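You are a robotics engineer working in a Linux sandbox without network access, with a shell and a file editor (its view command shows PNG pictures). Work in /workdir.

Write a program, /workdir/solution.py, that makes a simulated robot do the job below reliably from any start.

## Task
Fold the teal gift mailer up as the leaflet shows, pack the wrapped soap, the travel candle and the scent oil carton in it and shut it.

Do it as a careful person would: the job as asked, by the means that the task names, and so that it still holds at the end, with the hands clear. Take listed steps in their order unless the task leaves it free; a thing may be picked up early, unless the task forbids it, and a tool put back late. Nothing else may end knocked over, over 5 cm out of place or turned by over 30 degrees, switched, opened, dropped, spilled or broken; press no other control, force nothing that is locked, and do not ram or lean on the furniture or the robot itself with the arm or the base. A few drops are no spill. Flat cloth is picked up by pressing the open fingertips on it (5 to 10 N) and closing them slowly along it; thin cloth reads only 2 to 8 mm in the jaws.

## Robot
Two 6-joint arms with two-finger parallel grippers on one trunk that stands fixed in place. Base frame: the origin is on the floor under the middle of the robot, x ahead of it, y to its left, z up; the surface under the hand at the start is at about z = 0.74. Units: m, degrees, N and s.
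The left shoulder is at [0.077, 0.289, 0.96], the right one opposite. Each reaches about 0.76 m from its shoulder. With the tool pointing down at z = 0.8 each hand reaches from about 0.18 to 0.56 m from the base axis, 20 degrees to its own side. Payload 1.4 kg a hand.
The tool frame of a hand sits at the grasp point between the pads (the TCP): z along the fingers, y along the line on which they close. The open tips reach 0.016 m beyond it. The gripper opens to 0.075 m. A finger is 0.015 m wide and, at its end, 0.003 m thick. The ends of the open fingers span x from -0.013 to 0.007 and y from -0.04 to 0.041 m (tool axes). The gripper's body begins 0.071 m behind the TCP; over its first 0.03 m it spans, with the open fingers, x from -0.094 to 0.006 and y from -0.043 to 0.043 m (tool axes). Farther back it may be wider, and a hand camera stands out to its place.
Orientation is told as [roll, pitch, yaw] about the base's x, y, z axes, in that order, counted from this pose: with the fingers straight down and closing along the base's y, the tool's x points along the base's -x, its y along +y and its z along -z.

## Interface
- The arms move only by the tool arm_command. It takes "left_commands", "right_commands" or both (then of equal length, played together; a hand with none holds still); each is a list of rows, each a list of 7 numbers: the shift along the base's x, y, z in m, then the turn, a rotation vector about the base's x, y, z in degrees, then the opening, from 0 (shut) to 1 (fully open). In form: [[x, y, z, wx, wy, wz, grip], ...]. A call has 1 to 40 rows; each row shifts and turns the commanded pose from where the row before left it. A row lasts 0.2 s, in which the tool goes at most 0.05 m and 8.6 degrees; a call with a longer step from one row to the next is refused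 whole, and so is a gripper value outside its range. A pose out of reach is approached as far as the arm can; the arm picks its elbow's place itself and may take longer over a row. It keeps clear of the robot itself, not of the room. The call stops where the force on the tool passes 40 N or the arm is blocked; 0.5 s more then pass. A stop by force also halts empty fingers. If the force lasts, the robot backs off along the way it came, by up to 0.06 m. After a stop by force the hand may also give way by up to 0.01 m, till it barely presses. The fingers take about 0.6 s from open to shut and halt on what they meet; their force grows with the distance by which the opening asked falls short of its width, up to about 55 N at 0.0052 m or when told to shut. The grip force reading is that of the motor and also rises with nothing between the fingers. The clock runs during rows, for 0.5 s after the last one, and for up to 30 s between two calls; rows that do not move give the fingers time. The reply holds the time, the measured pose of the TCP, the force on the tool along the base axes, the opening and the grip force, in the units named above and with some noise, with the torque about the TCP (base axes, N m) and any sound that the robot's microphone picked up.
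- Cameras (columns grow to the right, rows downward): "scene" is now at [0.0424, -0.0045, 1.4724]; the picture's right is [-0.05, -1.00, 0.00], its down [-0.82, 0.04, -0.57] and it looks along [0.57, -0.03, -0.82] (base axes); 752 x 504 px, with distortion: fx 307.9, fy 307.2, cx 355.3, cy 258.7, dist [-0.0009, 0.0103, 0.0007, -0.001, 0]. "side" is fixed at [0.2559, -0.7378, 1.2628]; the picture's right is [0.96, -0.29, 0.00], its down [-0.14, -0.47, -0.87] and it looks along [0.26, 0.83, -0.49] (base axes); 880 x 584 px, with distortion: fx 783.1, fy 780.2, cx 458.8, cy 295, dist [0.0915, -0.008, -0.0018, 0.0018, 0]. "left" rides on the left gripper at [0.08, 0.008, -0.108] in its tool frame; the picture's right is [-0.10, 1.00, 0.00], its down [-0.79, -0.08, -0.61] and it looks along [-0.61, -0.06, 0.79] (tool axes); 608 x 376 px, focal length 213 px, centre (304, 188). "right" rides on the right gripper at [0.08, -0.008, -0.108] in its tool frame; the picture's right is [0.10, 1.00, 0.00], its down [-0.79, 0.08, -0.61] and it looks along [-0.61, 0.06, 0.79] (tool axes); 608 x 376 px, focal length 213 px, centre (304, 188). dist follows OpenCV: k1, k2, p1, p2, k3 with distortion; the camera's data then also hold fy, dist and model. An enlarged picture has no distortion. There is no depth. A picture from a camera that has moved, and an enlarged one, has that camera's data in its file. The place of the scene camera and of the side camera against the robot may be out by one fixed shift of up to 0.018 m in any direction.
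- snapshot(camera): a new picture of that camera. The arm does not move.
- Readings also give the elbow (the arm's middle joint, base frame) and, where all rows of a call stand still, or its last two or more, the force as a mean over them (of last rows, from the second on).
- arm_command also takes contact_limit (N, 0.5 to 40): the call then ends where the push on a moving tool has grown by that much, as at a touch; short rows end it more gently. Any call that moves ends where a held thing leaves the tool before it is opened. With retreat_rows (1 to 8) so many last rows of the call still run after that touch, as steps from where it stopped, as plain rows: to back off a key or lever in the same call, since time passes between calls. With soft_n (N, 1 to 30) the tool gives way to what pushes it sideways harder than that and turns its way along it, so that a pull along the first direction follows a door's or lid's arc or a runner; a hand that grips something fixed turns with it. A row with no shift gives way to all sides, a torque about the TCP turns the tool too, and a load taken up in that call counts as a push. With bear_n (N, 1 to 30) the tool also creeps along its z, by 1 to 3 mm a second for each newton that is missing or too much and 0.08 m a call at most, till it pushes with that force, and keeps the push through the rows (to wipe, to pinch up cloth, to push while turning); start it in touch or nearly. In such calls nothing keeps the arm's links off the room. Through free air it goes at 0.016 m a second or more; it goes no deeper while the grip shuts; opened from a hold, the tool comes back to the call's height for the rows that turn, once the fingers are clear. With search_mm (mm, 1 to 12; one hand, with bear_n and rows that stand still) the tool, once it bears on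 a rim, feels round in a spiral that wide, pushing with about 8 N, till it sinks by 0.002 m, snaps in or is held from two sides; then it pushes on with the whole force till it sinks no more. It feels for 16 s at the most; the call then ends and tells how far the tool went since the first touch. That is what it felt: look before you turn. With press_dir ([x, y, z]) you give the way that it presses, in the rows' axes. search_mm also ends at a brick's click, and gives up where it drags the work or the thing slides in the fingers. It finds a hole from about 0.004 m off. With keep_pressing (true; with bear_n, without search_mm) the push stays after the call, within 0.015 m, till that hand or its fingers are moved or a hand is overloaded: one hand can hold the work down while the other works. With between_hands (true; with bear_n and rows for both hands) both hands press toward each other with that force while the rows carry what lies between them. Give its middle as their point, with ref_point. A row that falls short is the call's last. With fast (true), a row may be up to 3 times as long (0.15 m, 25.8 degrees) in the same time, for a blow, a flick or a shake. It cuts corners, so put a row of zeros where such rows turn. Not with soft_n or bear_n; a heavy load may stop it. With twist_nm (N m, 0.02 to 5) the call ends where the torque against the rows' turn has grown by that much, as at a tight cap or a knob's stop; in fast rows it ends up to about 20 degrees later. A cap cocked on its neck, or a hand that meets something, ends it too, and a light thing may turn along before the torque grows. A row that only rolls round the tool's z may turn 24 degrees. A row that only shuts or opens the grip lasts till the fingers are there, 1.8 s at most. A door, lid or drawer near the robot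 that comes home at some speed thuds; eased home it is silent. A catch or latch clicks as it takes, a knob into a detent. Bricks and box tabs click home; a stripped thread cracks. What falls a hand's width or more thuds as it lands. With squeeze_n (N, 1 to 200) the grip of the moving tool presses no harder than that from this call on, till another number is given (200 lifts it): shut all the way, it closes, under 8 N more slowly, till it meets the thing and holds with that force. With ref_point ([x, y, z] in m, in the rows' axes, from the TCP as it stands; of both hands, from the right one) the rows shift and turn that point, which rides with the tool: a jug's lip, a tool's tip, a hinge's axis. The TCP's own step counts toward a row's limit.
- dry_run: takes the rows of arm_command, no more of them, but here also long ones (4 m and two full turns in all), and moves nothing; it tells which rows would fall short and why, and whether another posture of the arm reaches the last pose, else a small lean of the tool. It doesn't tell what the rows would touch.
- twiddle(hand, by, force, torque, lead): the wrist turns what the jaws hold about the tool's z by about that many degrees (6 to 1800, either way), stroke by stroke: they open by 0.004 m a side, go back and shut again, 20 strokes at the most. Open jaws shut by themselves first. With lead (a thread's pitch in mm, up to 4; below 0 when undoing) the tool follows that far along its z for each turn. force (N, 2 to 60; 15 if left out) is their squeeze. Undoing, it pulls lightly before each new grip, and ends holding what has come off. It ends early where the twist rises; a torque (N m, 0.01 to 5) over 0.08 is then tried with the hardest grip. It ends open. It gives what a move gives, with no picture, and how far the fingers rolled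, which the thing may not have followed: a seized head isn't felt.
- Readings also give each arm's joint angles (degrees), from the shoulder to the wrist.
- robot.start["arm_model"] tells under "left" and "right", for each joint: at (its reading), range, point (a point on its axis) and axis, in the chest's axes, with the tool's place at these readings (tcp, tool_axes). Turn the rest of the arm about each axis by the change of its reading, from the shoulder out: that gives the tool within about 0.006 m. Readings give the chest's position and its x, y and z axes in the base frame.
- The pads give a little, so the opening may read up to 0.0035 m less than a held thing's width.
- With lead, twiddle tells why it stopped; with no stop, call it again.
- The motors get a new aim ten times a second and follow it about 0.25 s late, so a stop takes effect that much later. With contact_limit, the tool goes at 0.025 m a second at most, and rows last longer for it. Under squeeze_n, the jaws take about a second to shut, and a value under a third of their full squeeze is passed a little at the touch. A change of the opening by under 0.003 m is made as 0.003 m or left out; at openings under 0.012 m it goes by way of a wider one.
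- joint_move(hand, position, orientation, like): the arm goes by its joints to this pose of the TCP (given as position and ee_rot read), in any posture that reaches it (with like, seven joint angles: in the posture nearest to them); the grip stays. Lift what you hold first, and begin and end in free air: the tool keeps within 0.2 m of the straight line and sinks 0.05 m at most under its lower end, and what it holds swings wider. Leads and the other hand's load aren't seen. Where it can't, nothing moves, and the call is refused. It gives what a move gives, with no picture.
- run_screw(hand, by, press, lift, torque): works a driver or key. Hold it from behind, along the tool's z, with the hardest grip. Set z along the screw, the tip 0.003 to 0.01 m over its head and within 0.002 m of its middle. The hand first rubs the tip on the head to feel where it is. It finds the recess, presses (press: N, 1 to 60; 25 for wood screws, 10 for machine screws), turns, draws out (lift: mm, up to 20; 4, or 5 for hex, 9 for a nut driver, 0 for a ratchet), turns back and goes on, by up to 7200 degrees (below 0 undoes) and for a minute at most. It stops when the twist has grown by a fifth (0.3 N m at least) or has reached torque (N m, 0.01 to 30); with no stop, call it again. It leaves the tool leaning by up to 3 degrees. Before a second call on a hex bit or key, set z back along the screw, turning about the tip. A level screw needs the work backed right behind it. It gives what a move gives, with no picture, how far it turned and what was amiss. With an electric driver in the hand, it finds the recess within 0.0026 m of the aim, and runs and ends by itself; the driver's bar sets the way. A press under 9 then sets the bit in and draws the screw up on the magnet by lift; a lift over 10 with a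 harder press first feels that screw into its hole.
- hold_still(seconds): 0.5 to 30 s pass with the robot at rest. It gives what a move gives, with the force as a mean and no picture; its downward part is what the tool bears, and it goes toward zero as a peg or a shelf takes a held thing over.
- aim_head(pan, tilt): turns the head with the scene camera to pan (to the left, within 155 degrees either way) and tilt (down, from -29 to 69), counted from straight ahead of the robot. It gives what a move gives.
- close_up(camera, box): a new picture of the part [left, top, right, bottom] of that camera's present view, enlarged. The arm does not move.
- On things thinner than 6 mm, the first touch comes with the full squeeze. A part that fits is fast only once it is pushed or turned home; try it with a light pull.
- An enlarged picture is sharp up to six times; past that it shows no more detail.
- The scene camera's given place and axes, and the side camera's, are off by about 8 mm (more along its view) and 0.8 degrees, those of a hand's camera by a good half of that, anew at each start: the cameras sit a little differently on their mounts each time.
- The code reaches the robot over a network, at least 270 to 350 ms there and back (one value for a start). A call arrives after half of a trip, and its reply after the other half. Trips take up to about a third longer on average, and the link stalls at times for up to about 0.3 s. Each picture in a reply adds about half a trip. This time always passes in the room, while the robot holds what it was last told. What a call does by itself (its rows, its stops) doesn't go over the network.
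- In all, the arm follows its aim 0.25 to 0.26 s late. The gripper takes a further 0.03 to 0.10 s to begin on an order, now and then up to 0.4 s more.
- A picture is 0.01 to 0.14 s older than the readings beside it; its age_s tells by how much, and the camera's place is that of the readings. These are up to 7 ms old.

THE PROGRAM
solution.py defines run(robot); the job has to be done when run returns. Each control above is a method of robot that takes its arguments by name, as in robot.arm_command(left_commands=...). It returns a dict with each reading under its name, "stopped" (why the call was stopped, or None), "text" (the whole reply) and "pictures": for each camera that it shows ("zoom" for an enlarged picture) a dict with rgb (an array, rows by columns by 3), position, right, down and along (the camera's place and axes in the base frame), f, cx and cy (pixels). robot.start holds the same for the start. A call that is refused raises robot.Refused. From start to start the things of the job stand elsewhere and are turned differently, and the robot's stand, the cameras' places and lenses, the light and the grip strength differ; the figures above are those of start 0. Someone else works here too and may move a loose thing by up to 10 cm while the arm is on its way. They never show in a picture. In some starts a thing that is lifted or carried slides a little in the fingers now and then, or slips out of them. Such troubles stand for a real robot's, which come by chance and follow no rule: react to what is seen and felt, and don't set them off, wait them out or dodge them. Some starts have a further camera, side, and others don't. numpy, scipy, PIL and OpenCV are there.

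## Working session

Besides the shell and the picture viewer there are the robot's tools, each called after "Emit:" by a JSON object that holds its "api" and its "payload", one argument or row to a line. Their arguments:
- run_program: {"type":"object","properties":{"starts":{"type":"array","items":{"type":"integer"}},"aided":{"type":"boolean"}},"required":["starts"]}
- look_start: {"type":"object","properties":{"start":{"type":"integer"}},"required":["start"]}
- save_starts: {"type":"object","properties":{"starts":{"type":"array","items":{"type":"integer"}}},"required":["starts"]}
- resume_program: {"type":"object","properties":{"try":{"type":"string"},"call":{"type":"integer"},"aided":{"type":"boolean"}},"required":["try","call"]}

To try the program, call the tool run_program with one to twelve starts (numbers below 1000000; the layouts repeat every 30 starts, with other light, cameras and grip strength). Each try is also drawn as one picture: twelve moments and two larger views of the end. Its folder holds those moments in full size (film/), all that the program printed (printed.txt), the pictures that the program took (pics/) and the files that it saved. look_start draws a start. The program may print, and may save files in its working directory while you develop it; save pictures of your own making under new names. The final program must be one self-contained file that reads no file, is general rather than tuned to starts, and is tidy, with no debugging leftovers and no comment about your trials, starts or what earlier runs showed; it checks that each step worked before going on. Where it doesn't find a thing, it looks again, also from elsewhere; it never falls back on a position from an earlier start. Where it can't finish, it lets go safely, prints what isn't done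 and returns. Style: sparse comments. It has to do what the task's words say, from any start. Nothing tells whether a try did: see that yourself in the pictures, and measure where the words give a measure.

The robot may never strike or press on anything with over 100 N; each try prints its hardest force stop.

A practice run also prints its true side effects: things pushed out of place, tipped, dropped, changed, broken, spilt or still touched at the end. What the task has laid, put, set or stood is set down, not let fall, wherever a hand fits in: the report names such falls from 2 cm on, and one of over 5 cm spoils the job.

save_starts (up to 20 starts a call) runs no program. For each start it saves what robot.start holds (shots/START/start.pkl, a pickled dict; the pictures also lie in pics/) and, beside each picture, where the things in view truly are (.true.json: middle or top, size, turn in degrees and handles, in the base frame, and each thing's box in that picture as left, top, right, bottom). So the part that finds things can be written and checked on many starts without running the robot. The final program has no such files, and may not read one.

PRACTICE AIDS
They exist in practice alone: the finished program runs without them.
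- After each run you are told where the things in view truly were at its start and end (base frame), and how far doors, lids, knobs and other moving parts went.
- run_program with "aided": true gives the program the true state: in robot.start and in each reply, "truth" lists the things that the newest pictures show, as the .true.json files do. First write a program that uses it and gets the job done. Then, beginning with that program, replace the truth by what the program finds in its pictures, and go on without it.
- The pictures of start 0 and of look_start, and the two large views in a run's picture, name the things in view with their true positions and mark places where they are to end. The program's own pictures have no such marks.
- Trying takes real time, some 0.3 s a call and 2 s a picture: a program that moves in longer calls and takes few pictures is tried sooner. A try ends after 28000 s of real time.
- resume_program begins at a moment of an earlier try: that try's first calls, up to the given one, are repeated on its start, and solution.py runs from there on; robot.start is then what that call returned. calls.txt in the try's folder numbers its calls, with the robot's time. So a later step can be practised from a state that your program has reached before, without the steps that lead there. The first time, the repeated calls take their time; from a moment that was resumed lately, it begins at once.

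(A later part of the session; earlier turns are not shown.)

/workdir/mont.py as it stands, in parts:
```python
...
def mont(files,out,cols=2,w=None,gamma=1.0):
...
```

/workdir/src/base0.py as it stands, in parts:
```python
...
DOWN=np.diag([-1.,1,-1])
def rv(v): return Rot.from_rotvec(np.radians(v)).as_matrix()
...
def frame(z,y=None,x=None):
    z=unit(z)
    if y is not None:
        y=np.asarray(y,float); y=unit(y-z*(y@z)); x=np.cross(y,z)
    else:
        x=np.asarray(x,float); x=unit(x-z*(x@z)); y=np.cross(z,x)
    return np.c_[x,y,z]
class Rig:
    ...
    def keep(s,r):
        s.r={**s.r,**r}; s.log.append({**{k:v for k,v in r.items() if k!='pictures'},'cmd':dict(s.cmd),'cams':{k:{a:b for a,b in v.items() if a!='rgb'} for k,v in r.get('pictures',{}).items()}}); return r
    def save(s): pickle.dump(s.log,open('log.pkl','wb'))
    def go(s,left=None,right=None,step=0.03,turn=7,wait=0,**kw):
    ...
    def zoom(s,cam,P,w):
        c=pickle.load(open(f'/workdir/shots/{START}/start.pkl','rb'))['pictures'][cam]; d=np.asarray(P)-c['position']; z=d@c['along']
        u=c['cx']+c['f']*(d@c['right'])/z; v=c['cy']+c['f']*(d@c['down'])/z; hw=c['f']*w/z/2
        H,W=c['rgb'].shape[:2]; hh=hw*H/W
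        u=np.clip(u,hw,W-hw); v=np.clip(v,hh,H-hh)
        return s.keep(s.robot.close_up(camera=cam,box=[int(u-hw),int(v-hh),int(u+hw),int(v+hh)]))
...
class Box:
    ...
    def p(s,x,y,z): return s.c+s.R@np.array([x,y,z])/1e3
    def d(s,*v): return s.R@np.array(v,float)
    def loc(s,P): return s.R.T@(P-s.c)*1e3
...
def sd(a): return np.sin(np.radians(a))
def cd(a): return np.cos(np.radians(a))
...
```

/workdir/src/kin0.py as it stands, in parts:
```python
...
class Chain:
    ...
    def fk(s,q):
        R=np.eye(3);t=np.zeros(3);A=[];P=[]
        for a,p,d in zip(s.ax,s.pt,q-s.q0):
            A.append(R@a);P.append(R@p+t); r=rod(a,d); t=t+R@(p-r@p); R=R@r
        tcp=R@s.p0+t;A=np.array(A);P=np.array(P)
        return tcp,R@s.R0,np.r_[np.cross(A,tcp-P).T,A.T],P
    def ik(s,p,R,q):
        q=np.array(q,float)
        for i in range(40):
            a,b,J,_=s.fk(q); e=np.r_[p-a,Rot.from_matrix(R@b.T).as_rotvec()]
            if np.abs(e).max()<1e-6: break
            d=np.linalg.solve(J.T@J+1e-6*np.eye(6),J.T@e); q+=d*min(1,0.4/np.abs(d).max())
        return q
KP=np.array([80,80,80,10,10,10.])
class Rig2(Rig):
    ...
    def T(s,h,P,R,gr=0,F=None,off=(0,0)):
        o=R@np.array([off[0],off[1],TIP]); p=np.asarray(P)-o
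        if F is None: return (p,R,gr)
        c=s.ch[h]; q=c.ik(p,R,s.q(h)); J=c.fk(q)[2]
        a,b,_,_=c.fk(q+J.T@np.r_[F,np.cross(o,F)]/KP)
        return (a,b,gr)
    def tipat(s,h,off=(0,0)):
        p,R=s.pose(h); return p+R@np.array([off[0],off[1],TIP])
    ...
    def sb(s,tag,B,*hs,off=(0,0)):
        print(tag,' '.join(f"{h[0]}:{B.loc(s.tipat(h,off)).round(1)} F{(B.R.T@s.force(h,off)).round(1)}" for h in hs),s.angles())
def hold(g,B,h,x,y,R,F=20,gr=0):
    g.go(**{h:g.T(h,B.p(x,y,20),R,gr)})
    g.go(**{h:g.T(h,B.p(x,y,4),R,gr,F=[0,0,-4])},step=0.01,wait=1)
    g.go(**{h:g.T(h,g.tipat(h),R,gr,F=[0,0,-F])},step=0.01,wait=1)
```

Emit:
{"api": "resume_program", "payload": {
  "try": "014_start18",
  "call": 62,
  "aided": true
}}

```text
start 18: the program ran to its end; ended at 298 s after 48 calls; force stops 0; side effects: gift mailer is still touched; picture: runs/015_start18/film.png
truly, at the start (base frame, m): teal gift mailer middle [0.465, 0.105, 0.741], turned -91.0 degrees; wrapped soap middle [0.487, -0.183, 0.759], turned -82.0 degrees; teal gift mailer inside top [0.469, 0.105, 0.743], turned -91.0 degrees; travel candle middle [0.577, -0.18, 0.761], turned -85.0 degrees; scent oil carton middle [0.661, -0.167, 0.761], turned -90.0 degrees; teal gift mailer front wall middle [0.384, 0.106, 0.741], turned to 0.0 degrees (shut 90.0, open 0.0); teal gift mailer right front ear middle [0.383, -0.008, 0.741], turned to -0.0 degrees (shut 90.0, open 0.0); teal gift mailer left front ear middle [0.386, 0.219, 0.741], turned to -0.0 degrees (shut 90.0, open 0.0); teal gift mailer right outer wall middle [0.463, -0.016, 0.741], turned to -0.0 degrees (shut 90.0, open 0.0); teal gift mailer left outer wall middle [0.466, 0.226, 0.741], turned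 to -0.0 degrees (shut 90.0, open 0.0); teal gift mailer right wall top middle [0.463, -0.047, 0.741], turned to 0.0 degrees (shut 90.0, open 0.0); teal gift mailer left wall top middle [0.467, 0.257, 0.741], turned to 0.0 degrees (shut 90.0, open 0.0); teal gift mailer back wall middle [0.546, 0.104, 0.741], turned to -0.0 degrees (shut 90.0, open 0.0); teal gift mailer right inner wall middle [0.462, -0.077, 0.741], turned to 0.0 degrees (shut 90.0, open 0.0); teal gift mailer left inner wall middle [0.467, 0.287, 0.741], turned to 0.0 degrees (shut 90.0, open 0.0); teal gift mailer right back ear middle [0.543, -0.01, 0.741], turned to 0.0 degrees (shut 90.0, open 0.0)
truly, at the end (base frame, m): teal gift mailer middle [0.418, 0.103, 0.741], turned -87.0 degrees; wrapped soap middle [0.487, -0.183, 0.759], turned -82.0 degrees; teal gift mailer inside top [0.422, 0.103, 0.743], turned -87.0 degrees; travel candle middle [0.577, -0.18, 0.761], turned -85.0 degrees; scent oil carton middle [0.661, -0.167, 0.761], turned -90.0 degrees; teal gift mailer front wall middle [0.364, 0.101, 0.769], turned to 90.8 degrees (shut 90.0, open 0.0); teal gift mailer back wall middle [0.499, 0.107, 0.742], turned to 0.0 degrees (shut 90.0, open 0.0); teal gift mailer right front ear middle [0.357, -0.01, 0.768], turned to -31.4 degrees (shut 90.0, open 0.0); teal gift mailer left outer wall middle [0.412, 0.224, 0.742], turned to 0.0 degrees (shut 90.0, open 0.0); teal gift mailer left back ear middle [0.492, 0.22, 0.742], turned to 0.0 degrees (shut 90.0, open 0.0); teal gift mailer left front ear middle [0.346, 0.21, 0.768], turned to -31.4 degrees (shut 90.0, open 0.0); teal gift mailer left wall top middle [0.41, 0.255, 0.742], turned to -0.0 degrees (shut 90.0, open 0.0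); teal gift mailer right outer wall middle [0.423, -0.018, 0.742], turned to 0.0 degrees (shut 90.0, open 0.0); teal gift mailer lid middle [0.579, 0.111, 0.742], turned to -0.0 degrees (shut 90.0, open 0.0); teal gift mailer left inner wall middle [0.409, 0.285, 0.742], turned to -0.0 degrees (shut 90.0, open 0.0); teal gift mailer right wall top middle [0.425, -0.049, 0.742], turned to -0.0 degrees (shut 90.0, open 0.0)
truly, parts that move: teal gift mailer front wall turns from 90 (shut) to 0 (open) degrees: 0 at the start, 0 to 150.7 on the way, 90.8 at the end; teal gift mailer right front ear turns from 90 (shut) to 0 (open) degrees: -0 at the start, -42 to -0 on the way, -31.4 at the end; teal gift mailer left front ear turns from 90 (shut) to 0 (open) degrees: -0 at the start, -42 to -0 on the way, -31.4 at the end; teal gift mailer right outer wall turns from 90 (shut) to 0 (open) degrees: -0 at the start, -0 to 0.1 on the way, 0 at the end; teal gift mailer left outer wall turns from 90 (shut) to 0 (open) degrees: -0 at the start, -0 to 0.1 on the way, 0 at the end; teal gift mailer right wall top turns from 90 (shut) to 0 (open) degrees: 0 at the start, 0 to 0 on the way, -0 at the end; teal gift mailer left wall top turns from 90 (shut) to 0 (open) degrees: 0 at the start, 0 to 0 on the way, -0 at the end; teal gift mailer back wall turns from 90 (shut) to 0 (open) degrees: -0 at the start, -0 to 0.4 on the way, 0 at the end
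90 r:[-53.6 -37.4  45.5] F[ 3.  -0.1 -1.6] fw=89
105 r:[-42.1 -37.8  44.7] F[ 3.1 -0.5 -1.6] fw=103
120 r:[-32.2 -37.9  41. ] F[ 3.7 -0.2 -3.2] fw=117
135 r:[-24.7 -37.9  35.6] F[ 3.  -0.3 -4.2] fw=129
rel r:[-82.2 -39.8  27.5] F[-0.1 -0.2 -0.2] fw=70
90 r:[-50.5 -37.7  45.8] F[ 2.3 -0.1 -0.9] fw=93
105 r:[-40.2 -37.8  44.8] F[ 2.9 -0.2 -1.7] fw=106
120 r:[-30.8 -39.1  40.2] F[ 3.3 -0.  -2.7] fw=119
135 r:[-24.1 -39.   35.2] F[ 2.9 -0.2 -4. ] fw=129
rel r:[-81.3 -38.6  29.2] F[ 0.2 -0.  -0.7] fw=73
90 r:[-50.1 -37.7  47. ] F[ 2.3 -0.2 -1.3] fw=93
105 r:[-39.2 -37.6  45.7] F[ 2.8 -0.1 -2. ] fw=106
120 r:[-30.2 -38.1  41.9] F[ 3.2 -0.1 -3.3] fw=119
135 r:[-23.  -38.2  37.1] F[ 2.9 -0.1 -4.7] fw=129
held fw=130
rel r:[-81.7 -37.9  29.7] F[ 0.4  0.  -1.2] fw=77
120 r:[-27.7 -37.7  43.6] F[ 2.8 -0.2 -3.4] fw=120
135 r:[-20.8 -37.9  37.8] F[ 2.6  0.  -4.7] fw=130
150 r:[-18.2 -37.9  34.3] F[ 3.5  0.4 -7.6] fw=136 lfe=-2 rfe=-2
165 r:[-15.7 -37.7  30.3] F[  4.4   1.3 -11. ] fw=141 lfe=-12 rfe=-12
rel r:[-81.9 -38.1  29.7] F[ 0.7  0.2 -1.4] fw=82 lfe=-1 rfe=-1
150 r:[-16.9 -37.   35.5] F[ 3.4  0.4 -7.7] fw=136 lfe=-4 rfe=-4
165 r:[-14.6 -36.7  31.3] F[  4.2   1.1 -10.9] fw=141 lfe=-14 rfe=-14
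180 r:[-12.8 -36.7  27.7] F[  4.5   1.8 -13.8] fw=145 lfe=-25 rfe=-25
195 r:[-11.5 -36.5  24.1] F[  4.3   2.4 -15.9] fw=149 lfe=-39 rfe=-39
rel r:[-81.2 -37.4  29.6] F[ 0.4  0.  -1.1] fw=90 lfe=-31 rfe=-31
30s fw=90 lfe=-31 rfe=-31
30s fw=90 lfe=-31 rfe=-31
```

```bash
cd /workdir; r=$(ls -d runs/* | tail -1); echo $r; cat > last.sh <<'E'
r=$(ls -d runs/* | tail -1); n=$1; shift; ls $r/pics/*zoom.png | tail -$n | xargs python3 -c "
import sys,mont; f=sys.argv[1:]; mont.mont(f,'pics/m.png',min(len(f),${1:-3}),${2:-500},0.7)"
E
sh last.sh 3
```

```text
runs/015_start18
```

View /workdir/pics/m.png

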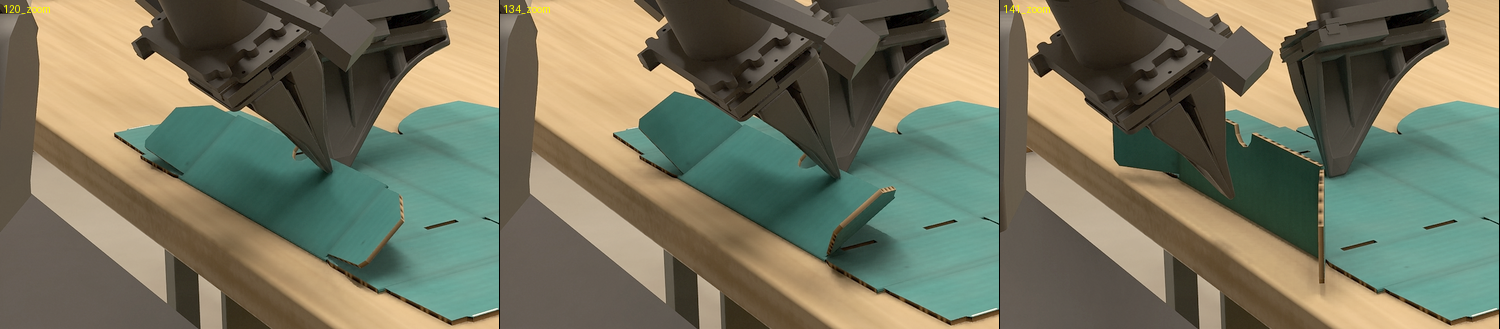

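```bash
cd /workdir
cat src/base0.py src/kin0.py - > solution.py <<'E'
START=0
def ang(g): return ' '.join(''.join(w[0] for w in t['name'][17:].split())+'=%.1f'%t['now'] for t in sorted(g.r.get('truth',[]),key=lambda t:t['name']) if 'now' in t and abs(t['now'])>0.15)
def run(robot):
    g=Rig2(robot); B=Box(robot.start['truth']); T=g.T; g.angles=lambda: ang(g)
    RR=frame(B.d(sd(15),sd(35),-cd(35)),x=B.d(-1,-1,0))
    g.go(left=T('left',B.p(0,240,120),DOWN),right=T('right',B.p(0,-10,120),RR))
    hold(g,B,'right',0,-10,RR,18); g.sb('hold',B,'right')
    for gr,lean,pitch,yaw,push in ((0,12,10,-8,2),(0.4,8,10,-8,2),(0.4,25,10,-8,2),(0.4,45,10,-8,2),(0,25,0,0,2),(0.4,8,10,-8,4)):
        R=B.R@rv([0,0,-yaw])@rv([-lean,0,0])@rv([0,-pitch,0])@DOWN
        off=(0,0.0375*gr)
        TT=lambda y,z,F=None: T('left',B.p(0,y,z),R,gr,F=F,off=off)
        g.go(left=TT(225,20))
        g.go(left=TT(225,2,[0,0,-3]),step=0.01,wait=1); g.sb((gr,lean),B,'left',off=off)
        z0=B.loc(g.tipat('left',off))[2]
        g.go(left=TT(208,z0,B.d(0,-push,-2)),step=0.005,wait=1); g.sb('push',B,'left',off=off)
        g.keep(robot.close_up(camera='left',box=[204,100,404,224]))
        y0=B.loc(g.tipat('left',off))[1]
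        g.go(left=[TT(y0,z0,B.d(0,-push,0)),TT(y0,z0+10,B.d(0,-push,1))],wait=1,step=0.005); g.sb('up',B,'left',off=off)
        g.keep(robot.close_up(camera='left',box=[204,100,404,224]))
        g.go(left=TT(y0+15,z0+10),wait=1,step=0.005); print('off',ang(g))
    g.save()
E
```

```text
(no output)
```

Emit:
{"api": "run_program", "payload": {
  "starts": [0],
  "aided": true
}}

```text
start 0: the program ran to its end; ended at 76 s after 46 calls; force stops 0; side effects: gift mailer is still touched; picture: runs/016_start0/film.png
truly, at the start (base frame, m): teal gift mailer middle [0.413, 0.13, 0.741], turned -81.0 degrees; wrapped soap middle [0.474, -0.154, 0.759], turned 101.0 degrees; teal gift mailer inside top [0.417, 0.131, 0.743], turned -81.0 degrees; travel candle middle [0.385, -0.163, 0.761], turned 98.0 degrees; scent oil carton middle [0.302, -0.182, 0.761], turned 93.0 degrees; teal gift mailer front wall middle [0.332, 0.117, 0.741], turned to 0.0 degrees (shut 90.0, open 0.0); teal gift mailer left front ear middle [0.316, 0.23, 0.741], turned to -0.0 degrees (shut 90.0, open 0.0); teal gift mailer right front ear middle [0.351, 0.005, 0.741], turned to -0.0 degrees (shut 90.0, open 0.0); teal gift mailer left outer wall middle [0.394, 0.249, 0.741], turned to -0.0 degrees (shut 90.0, open 0.0); teal gift mailer right outer wall middle [0.431, 0.01, 0.741], turned to -0.0 degrees (shut 90.0, open 0.0); teal gift mailer left wall top middle [0.389, 0.28, 0.741], turned to 0.0 degrees (shut 90.0, open 0.0); gift goods board middle [0.385, -0.167, 0.744], turned 98.0 degrees; teal gift mailer back wall middle [0.493, 0.143, 0.741], turned to -0.0 degrees (shut 90.0, open 0.0); teal gift mailer right wall top middle [0.436, -0.02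, 0.741], turned to 0.0 degrees (shut 90.0, open 0.0); teal gift mailer left inner wall middle [0.385, 0.31, 0.741], turned to 0.0 degrees (shut 90.0, open 0.0); teal gift mailer left back ear middle [0.474, 0.254, 0.741], turned to 0.0 degrees (shut 90.0, open 0.0)
truly, at the end (base frame, m): teal gift mailer middle [0.413, 0.13, 0.741], turned -81.0 degrees; wrapped soap middle [0.474, -0.154, 0.759], turned 101.0 degrees; teal gift mailer inside top [0.417, 0.131, 0.743], turned -81.0 degrees; travel candle middle [0.385, -0.163, 0.761], turned 98.0 degrees; scent oil carton middle [0.302, -0.182, 0.761], turned 93.0 degrees; teal gift mailer left inner wall middle [0.385, 0.31, 0.743], turned to 1.2 degrees (shut 90.0, open 0.0); teal gift mailer left wall top middle [0.389, 0.28, 0.742], turned to 1.2 degrees (shut 90.0, open 0.0); teal gift mailer front wall middle [0.333, 0.118, 0.742], turned to 0.0 degrees (shut 90.0, open 0.0); teal gift mailer left outer wall middle [0.394, 0.25, 0.742], turned to 0.4 degrees (shut 90.0, open 0.0); teal gift mailer right outer wall middle [0.431, 0.011, 0.742], turned to 0.0 degrees (shut 90.0, open 0.0); teal gift mailer back wall middle [0.494, 0.143, 0.741], turned to 0.0 degrees (shut 90.0, open 0.0); teal gift mailer right front ear middle [0.351, 0.006, 0.742], turned to 0.0 degrees (shut 90.0, open 0.0); teal gift mailer left front ear middle [0.316, 0.23, 0.742], turned to 0.0 degrees (shut 90.0, open 0.0); teal gift mailer right wall top middle [0.436, -0.02, 0.742], turned to -0.0 degrees (shut 90.0, open 0.0); teal gift mailer right back ear middle [0.51, 0.03, 0.742], turned to 0.0 degrees (shut 90.0, open 0.0); teal gift mailer left back ear middle [0.475, 0.255, 0.742], turned to 0.0 degrees (shut 90.0, open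 0.0)
truly, parts that move: teal gift mailer front wall turns from 90 (shut) to 0 (open) degrees: 0 at the start, 0 to 0 on the way, 0 at the end; teal gift mailer left front ear turns from 90 (shut) to 0 (open) degrees: -0 at the start, -0 to -0 on the way, 0 at the end; teal gift mailer right front ear turns from 90 (shut) to 0 (open) degrees: -0 at the start, -0 to -0 on the way, 0 at the end; teal gift mailer left outer wall turns from 90 (shut) to 0 (open) degrees: -0 at the start, -0 to 7.3 on the way, 0.4 at the end; teal gift mailer right outer wall turns from 90 (shut) to 0 (open) degrees: -0 at the start, -0 to -0 on the way, 0 at the end; teal gift mailer left wall top turns from 90 (shut) to 0 (open) degrees: 0 at the start, 0 to 3.6 on the way, 1.2 at the end; teal gift mailer back wall turns from 90 (shut) to 0 (open) degrees: -0 at the start, -0 to -0 on the way, 0 at the end; teal gift mailer right wall top turns from 90 (shut) to 0 (open) degrees: 0 at the start, 0 to 0 on the way, -0 at the end
hold r:[-10.  -17.5   1.9] F[  0.1   0.1 -17.7] 
(0, 12) l:[ -3.9 225.4   2.8] F[ 0.7 -0.4 -4.3] 
push l:[ -2.7 212.5   3.7] F[ 0.6 -3.3 -3.6] 
up l:[ -2.3 212.7  11.5] F[-0.  -2.   1.9] liw=0.9 low=2.8 lwt=1.2
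off liw=0.9 low=0.5 lwt=1.2
(0.4, 8) l:[ -3.1 225.6   2.5] F[ 0.5 -0.2 -4. ] liw=0.8 lwt=0.7
push l:[ -3.3 209.3   3. ] F[ 0.6 -2.3 -3.1] liw=0.2
up l:[ -3.2 209.   11. ] F[ 0.1 -1.9  1.9] liw=0.8 low=2.9 lwt=1.1
off liw=0.8 low=0.5 lwt=1.1
(0.4, 25) l:[ -3.1 227.7   3.5] F[ 0.8 -1.2 -5.2] liw=0.8 low=0.5 lwt=1.1
push l:[ -1.4 212.2   4.2] F[ 0.7 -3.4 -3.6] liw=0.8 low=0.2 lwt=1.0
up l:[ -1.1 212.   12.9] F[ 0.2 -2.   1.3] liw=1.3 low=3.5 lwt=1.7
off liw=1.3 low=0.3 lwt=1.2
(0.4, 45) l:[ -0.8 227.6   2.9] F[ 0.8 -1.2 -3.5] liw=1.3 low=0.3 lwt=1.2
push l:[ -0.8 210.1   4. ] F[ 0.4 -3.3 -3.2] liw=1.3 low=2.7 lwt=1.3
up l:[ -4.2 205.1  13.9] F[ 0.  -0.8  0.7] liw=3.0 low=7.3 lwt=3.6
off liw=1.0 low=0.2 lwt=1.0
(0, 25) l:[  0.4 228.7  -0.4] F[-0.3 -0.5 -2.1] liw=1.0 low=0.2 lwt=1.0
push l:[  0.8 212.8  -0. ] F[-0.3 -3.1 -3.4] liw=1.0 low=0.4 lwt=1.0
up l:[  0.6 212.6   9.1] F[-0.2 -1.8  1.3] liw=1.6 low=4.0 lwt=1.9
off liw=1.3 low=0.2 lwt=1.1
(0.4, 8) l:[ -5.  225.8   2.6] F[ 0.4 -0.3 -4. ] liw=0.7 lwt=0.6
push l:[ -4.4 208.    3.2] F[ 0.4 -4.  -2.9] liw=0.5 lwt=0.5
up l:[ -4.1 207.5  11.9] F[ 0.1 -3.9  1.4] liw=1.2 low=3.1 lwt=1.6
off liw=1.2 low=0.4 lwt=1.2
```

```bash
cd /workdir; sh last.sh 12 4 400
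```

```text
(no output)
```

View /workdir/pics/m.png

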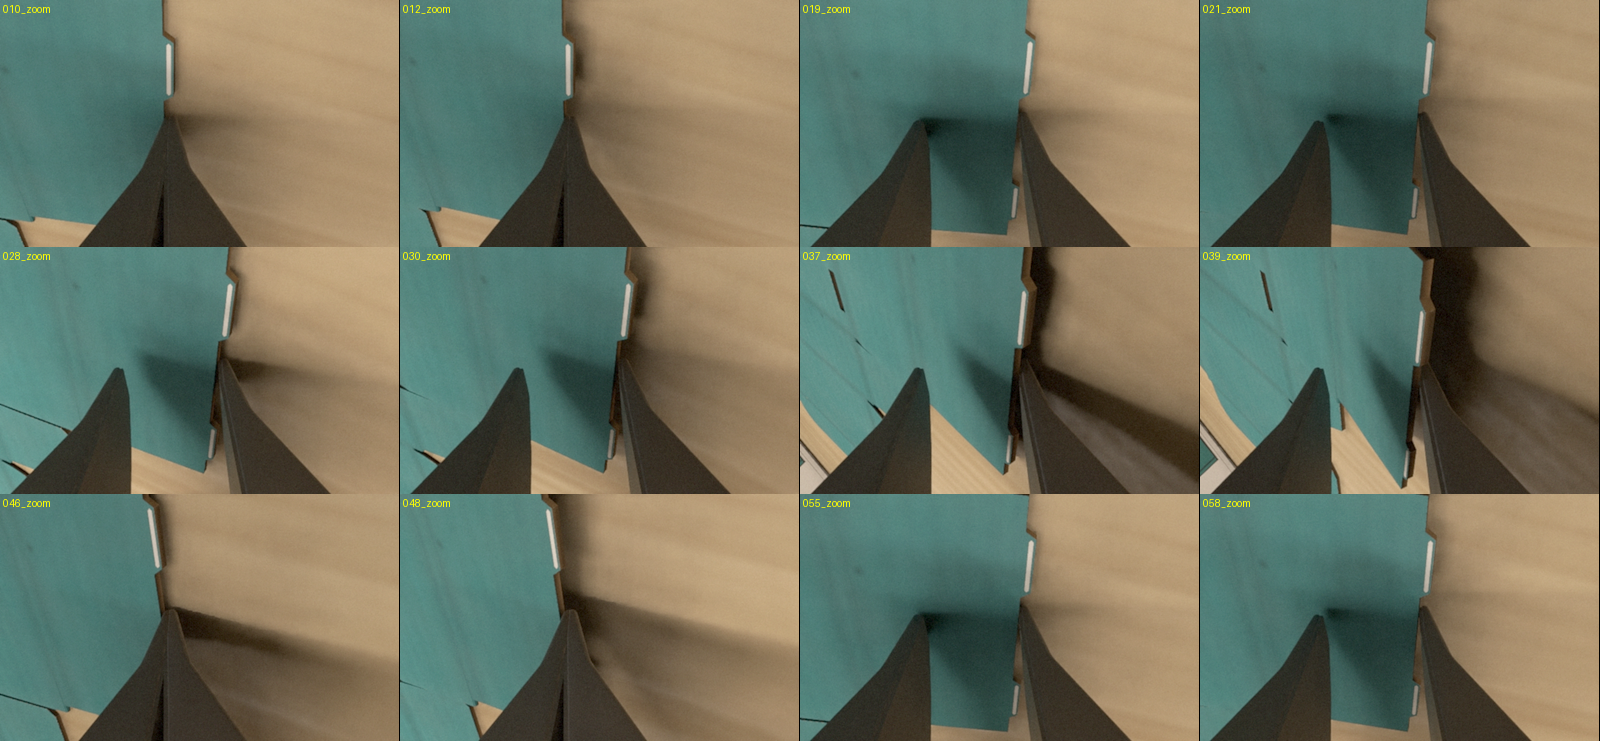

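```bash
cd /workdir
cat src/base0.py src/kin0.py - > solution.py <<'E'
START=0
def run(robot):
    g=Rig2(robot); B=Box(robot.start['truth']); T=g.T
    rng=np.random.default_rng(1); out=[]
    park={'left':([0.25,0.45,0.93],DOWN,0),'right':([0.25,-0.40,0.93],DOWN,0)}
    g.go(**park,wait=2)
    c=robot.start['pictures']['scene']
    def sz(P,w):
        d=P-c['position']; z=d@c['along']; u=c['cx']+c['f']*(d@c['right'])/z; v=c['cy']+c['f']*(d@c['down'])/z; hw=c['f']*w/z/2; hh=hw*504/752
        r=robot.close_up(camera='scene',box=[int(u-hw),int(v-hh),int(u+hw),int(v+hh)]); out.append(('scene',None,r['pictures']['zoom']))
    sz(B.p(60,0,0),0.6)
    for x,y in ((-20,110),(-20,-110),(170,0)): sz(B.p(x,y,0),0.3)
    for h,sg in (('left',1),('right',-1)):
        n=0
        while n<22:
            R=B.R@rv([-sg*rng.uniform(-5,50),0,0])@rv([0,-rng.uniform(-10,35),0])@rv([0,0,-sg*rng.uniform(-20,90)])@DOWN
            t=T(h,B.p(rng.uniform(-80,100),sg*rng.uniform(-30,130),rng.uniform(50,130)),R,rng.choice([0,0.5,1]))
            q=g.ch[h].ik(t[0],t[1],g.q(h)); p,_,_,P=g.ch[h].fk(q)
            if np.linalg.norm(p-t[0])>1e-4 or (q<g.ch[h].lim[:,0]+.1).any() or (q>g.ch[h].lim[:,1]-.1).any() or P[3:,0].min()<0.24: continue
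            g.go(**{h:t},wait=2); r=robot.snapshot(camera=h); g.keep(r); n+=1
            out.append((h,{k:v for k,v in g.r.items() if k.startswith(h)}|{'cmd':g.cmd[h]},r['pictures'][h]))
        g.go(**{h:park[h]})
    pickle.dump((out,robot.start),open('cal.pkl','wb'))
E
```

```text
(no output)
```

Emit:
{"api": "run_program", "payload": {
  "starts": [0,18,1],
  "aided": true
}}

```text
start 0: the program ran to its end; ended at 166 s after 95 calls; force stops 0; side effects: none; picture: runs/017_start0/film.png
truly, at the start (base frame, m): teal gift mailer middle [0.413, 0.13, 0.741], turned -81.0 degrees; wrapped soap middle [0.474, -0.154, 0.759], turned 101.0 degrees; teal gift mailer inside top [0.417, 0.131, 0.743], turned -81.0 degrees; travel candle middle [0.385, -0.163, 0.761], turned 98.0 degrees; scent oil carton middle [0.302, -0.182, 0.761], turned 93.0 degrees; teal gift mailer front wall middle [0.332, 0.117, 0.741], turned to 0.0 degrees (shut 90.0, open 0.0); teal gift mailer left front ear middle [0.316, 0.23, 0.741], turned to -0.0 degrees (shut 90.0, open 0.0); teal gift mailer right front ear middle [0.351, 0.005, 0.741], turned to -0.0 degrees (shut 90.0, open 0.0); teal gift mailer left outer wall middle [0.394, 0.249, 0.741], turned to -0.0 degrees (shut 90.0, open 0.0); teal gift mailer right outer wall middle [0.431, 0.01, 0.741], turned to -0.0 degrees (shut 90.0, open 0.0); teal gift mailer left wall top middle [0.389, 0.28, 0.741], turned to 0.0 degrees (shut 90.0, open 0.0); gift goods board middle [0.385, -0.167, 0.744], turned 98.0 degrees; teal gift mailer back wall middle [0.493, 0.143, 0.741], turned to -0.0 degrees (shut 90.0, open 0.0); teal gift mailer right wall top middle [0.436, -0.02, 0.741], turned to 0.0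 degrees (shut 90.0, open 0.0); teal gift mailer left inner wall middle [0.385, 0.31, 0.741], turned to 0.0 degrees (shut 90.0, open 0.0); teal gift mailer left back ear middle [0.474, 0.254, 0.741], turned to 0.0 degrees (shut 90.0, open 0.0)
truly, at the end (base frame, m): teal gift mailer middle [0.413, 0.13, 0.741], turned -81.0 degrees; wrapped soap middle [0.474, -0.154, 0.759], turned 101.0 degrees; teal gift mailer inside top [0.417, 0.131, 0.743], turned -81.0 degrees; travel candle middle [0.385, -0.163, 0.761], turned 98.0 degrees; scent oil carton middle [0.302, -0.182, 0.761], turned 93.0 degrees; teal gift mailer left inner wall middle [0.385, 0.31, 0.741], turned to 0.0 degrees (shut 90.0, open 0.0); teal gift mailer left wall top middle [0.389, 0.28, 0.741], turned to 0.0 degrees (shut 90.0, open 0.0); teal gift mailer left front ear middle [0.316, 0.23, 0.741], turned to -0.0 degrees (shut 90.0, open 0.0); teal gift mailer left outer wall middle [0.394, 0.249, 0.741], turned to -0.0 degrees (shut 90.0, open 0.0); gift goods board middle [0.385, -0.167, 0.744], turned 98.0 degrees; teal gift mailer left back ear middle [0.474, 0.254, 0.741], turned to 0.0 degrees (shut 90.0, open 0.0); teal gift mailer front wall middle [0.332, 0.117, 0.741], turned to 0.0 degrees (shut 90.0, open 0.0); teal gift mailer left lid wing middle [0.557, 0.256, 0.741], turned to 0.0 degrees (shut 90.0, open 0.0); teal gift mailer back wall middle [0.493, 0.143, 0.741], turned to -0.0 degrees (shut 90.0, open 0.0); teal gift mailer right inner wall middle [0.441, -0.05, 0.741], turned to 0.0 degrees (shut 90.0, open 0.0)
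truly, parts that move: teal gift mailer front wall turns from 90 (shut) to 0 (open) degrees: 0 at the start, 0 to 0 on the way, 0 at the end; teal gift mailer left front ear turns from 90 (shut) to 0 (open) degrees: -0 at the start, -0 to -0 on the way, -0 at the end; teal gift mailer right front ear turns from 90 (shut) to 0 (open) degrees: -0 at the start, -0 to -0 on the way, -0 at the end; teal gift mailer left outer wall turns from 90 (shut) to 0 (open) degrees: -0 at the start, -0 to -0 on the way, -0 at the end; teal gift mailer right outer wall turns from 90 (shut) to 0 (open) degrees: -0 at the start, -0 to -0 on the way, -0 at the end; teal gift mailer left wall top turns from 90 (shut) to 0 (open) degrees: 0 at the start, 0 to 0 on the way, 0 at the end; teal gift mailer back wall turns from 90 (shut) to 0 (open) degrees: -0 at the start, -0 to -0 on the way, -0 at the end; teal gift mailer right wall top turns from 90 (shut) to 0 (open) degrees: 0 at the start, 0 to 0 on the way, 0 at the end

start 18: the program ran to its end; ended at 162 s after 95 calls; force stops 0; side effects: none; picture: runs/017_start18/film.png
truly, at the start (base frame, m): teal gift mailer middle [0.465, 0.105, 0.741], turned -91.0 degrees; wrapped soap middle [0.487, -0.183, 0.759], turned -82.0 degrees; teal gift mailer inside top [0.469, 0.105, 0.743], turned -91.0 degrees; travel candle middle [0.577, -0.18, 0.761], turned -85.0 degrees; scent oil carton middle [0.661, -0.167, 0.761], turned -90.0 degrees; teal gift mailer front wall middle [0.384, 0.106, 0.741], turned to 0.0 degrees (shut 90.0, open 0.0); teal gift mailer right front ear middle [0.383, -0.008, 0.741], turned to -0.0 degrees (shut 90.0, open 0.0); teal gift mailer left front ear middle [0.386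, 0.219, 0.741], turned to -0.0 degrees (shut 90.0, open 0.0); teal gift mailer right outer wall middle [0.463, -0.016, 0.741], turned to -0.0 degrees (shut 90.0, open 0.0); teal gift mailer left outer wall middle [0.466, 0.226, 0.741], turned to -0.0 degrees (shut 90.0, open 0.0); teal gift mailer right wall top middle [0.463, -0.047, 0.741], turned to 0.0 degrees (shut 90.0, open 0.0); teal gift mailer left wall top middle [0.467, 0.257, 0.741], turned to 0.0 degrees (shut 90.0, open 0.0); teal gift mailer back wall middle [0.546, 0.104, 0.741], turned to -0.0 degrees (shut 90.0, open 0.0); teal gift mailer right inner wall middle [0.462, -0.077, 0.741], turned to 0.0 degrees (shut 90.0, open 0.0); teal gift mailer left inner wall middle [0.467, 0.287, 0.741], turned to 0.0 degrees (shut 90.0, open 0.0); teal gift mailer right back ear middle [0.543, -0.01, 0.741], turned to 0.0 degrees (shut 90.0, open 0.0)
truly, at the end (base frame, m): teal gift mailer middle [0.465, 0.105, 0.741], turned -91.0 degrees; wrapped soap middle [0.487, -0.183, 0.759], turned -82.0 degrees; teal gift mailer inside top [0.469, 0.105, 0.743], turned -91.0 degrees; travel candle middle [0.577, -0.18, 0.761], turned -85.0 degrees; scent oil carton middle [0.661, -0.167, 0.761], turned -90.0 degrees; teal gift mailer left front ear middle [0.386, 0.219, 0.741], turned to -0.0 degrees (shut 90.0, open 0.0); teal gift mailer left inner wall middle [0.467, 0.287, 0.741], turned to 0.0 degrees (shut 90.0, open 0.0); teal gift mailer left wall top middle [0.467, 0.257, 0.741], turned to 0.0 degrees (shut 90.0, open 0.0); teal gift mailer left outer wall middle [0.466, 0.226, 0.741], turned to -0.0 degrees (shut 90.0, open 0.0); teal gift mailer front wall middle [0.384, 0.106, 0.741], turned to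 0.0 degrees (shut 90.0, open 0.0); teal gift mailer left back ear middle [0.547, 0.217, 0.741], turned to 0.0 degrees (shut 90.0, open 0.0); teal gift mailer right inner wall middle [0.462, -0.077, 0.741], turned to 0.0 degrees (shut 90.0, open 0.0); gift goods board middle [0.577, -0.176, 0.744], turned -85.0 degrees
truly, parts that move: teal gift mailer front wall turns from 90 (shut) to 0 (open) degrees: 0 at the start, 0 to 0 on the way, 0 at the end; teal gift mailer right front ear turns from 90 (shut) to 0 (open) degrees: -0 at the start, -0 to -0 on the way, -0 at the end; teal gift mailer left front ear turns from 90 (shut) to 0 (open) degrees: -0 at the start, -0 to -0 on the way, -0 at the end; teal gift mailer right outer wall turns from 90 (shut) to 0 (open) degrees: -0 at the start, -0 to -0 on the way, -0 at the end; teal gift mailer left outer wall turns from 90 (shut) to 0 (open) degrees: -0 at the start, -0 to -0 on the way, -0 at the end; teal gift mailer right wall top turns from 90 (shut) to 0 (open) degrees: 0 at the start, 0 to 0 on the way, 0 at the end; teal gift mailer left wall top turns from 90 (shut) to 0 (open) degrees: 0 at the start, 0 to 0 on the way, 0 at the end; teal gift mailer back wall turns from 90 (shut) to 0 (open) degrees: -0 at the start, -0 to -0 on the way, -0 at the end

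start 1: the program ran to its end; ended at 164 s after 95 calls; force stops 0; side effects: none; picture: runs/017_start1/film.png
truly, at the start (base frame, m): teal gift mailer middle [0.485, 0.069, 0.741], turned -86.0 degrees; wrapped soap middle [0.397, -0.226, 0.759], turned -85.0 degrees; teal gift mailer inside top [0.489, 0.069, 0.743], turned -86.0 degrees; travel candle middle [0.487, -0.227, 0.761], turned -88.0 degrees; scent oil carton middle [0.572, -0.217, 0.761], turned -93.0 degrees; teal gift mailer front wall middle [0.404, 0.062, 0.741], turned to 0.0 degrees (shut 90.0, open 0.0); teal gift mailer left front ear middle [0.396, 0.176, 0.741], turned to -0.0 degrees (shut 90.0, open 0.0); teal gift mailer right front ear middle [0.414, -0.051, 0.741], turned to -0.0 degrees (shut 90.0, open 0.0); teal gift mailer left outer wall middle [0.475, 0.189, 0.741], turned to -0.0 degrees (shut 90.0, open 0.0); teal gift mailer right outer wall middle [0.494, -0.052, 0.741], turned to -0.0 degrees (shut 90.0, open 0.0); teal gift mailer left wall top middle [0.473, 0.22, 0.741], turned to 0.0 degrees (shut 90.0, open 0.0); teal gift mailer right wall top middle [0.496, -0.083, 0.741], turned to 0.0 degrees (shut 90.0, open 0.0); teal gift mailer left inner wall middle [0.471, 0.25, 0.741], turned to 0.0 degrees (shut 90.0, open 0.0); teal gift mailer right inner wall middle [0.499, -0.113, 0.741], turned to 0.0 degrees (shut 90.0, open 0.0); teal gift mailer back wall middle [0.566, 0.075, 0.741], turned to -0.0 degrees (shut 90.0, open 0.0); teal gift mailer left back ear middle [0.556, 0.188, 0.741], turned to 0.0 degrees (shut 90.0, open 0.0)
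truly, at the end (base frame, m): teal gift mailer middle [0.485, 0.069, 0.741], turned -86.0 degrees; wrapped soap middle [0.397, -0.226, 0.759], turned -85.0 degrees; teal gift mailer inside top [0.489, 0.069, 0.743], turned -86.0 degrees; travel candle middle [0.487, -0.227, 0.761], turned -88.0 degrees; scent oil carton middle [0.572, -0.217, 0.761], turned -93.0 degrees; gift goods board middle [0.487, -0.223, 0.744], turned -88.0 degrees; teal gift mailer left inner wall middle [0.471, 0.25, 0.741], turned to 0.0 degrees (shut 90.0, open 0.0); teal gift mailer left front ear middle [0.396, 0.176, 0.741], turned to -0.0 degrees (shut 90.0, open 0.0); teal gift mailer left wall top middle [0.473, 0.22, 0.741], turned to 0.0 degrees (shut 90.0, open 0.0); teal gift mailer left outer wall middle [0.475, 0.189, 0.741], turned to -0.0 degrees (shut 90.0, open 0.0); teal gift mailer right inner wall middle [0.499, -0.113, 0.741], turned to 0.0 degrees (shut 90.0, open 0.0); teal gift mailer right front ear middle [0.414, -0.051, 0.741], turned to -0.0 degrees (shut 90.0, open 0.0); teal gift mailer right wall top middle [0.496, -0.083, 0.741], turned to 0.0 degrees (shut 90.0, open 0.0)
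truly, parts that move: teal gift mailer front wall turns from 90 (shut) to 0 (open) degrees: 0 at the start, 0 to 0 on the way, 0 at the end; teal gift mailer left front ear turns from 90 (shut) to 0 (open) degrees: -0 at the start, -0 to -0 on the way, -0 at the end; teal gift mailer right front ear turns from 90 (shut) to 0 (open) degrees: -0 at the start, -0 to -0 on the way, -0 at the end; teal gift mailer left outer wall turns from 90 (shut) to 0 (open) degrees: -0 at the start, -0 to -0 on the way, -0 at the end; teal gift mailer right outer wall turns from 90 (shut) to 0 (open) degrees: -0 at the start, -0 to -0 on the way, -0 at the end; teal gift mailer left wall top turns from 90 (shut) to 0 (open) degrees: 0 at the start, 0 to 0 on the way, 0 at the end; teal gift mailer right wall top turns from 90 (shut) to 0 (open) degrees: 0 at the start, 0 to 0 on the way, 0 at the end; teal gift mailer left inner wall turns from 90 (shut) to 0 (open) degrees: 0 at the start, 0 to 0 on the way, 0 at the end
```

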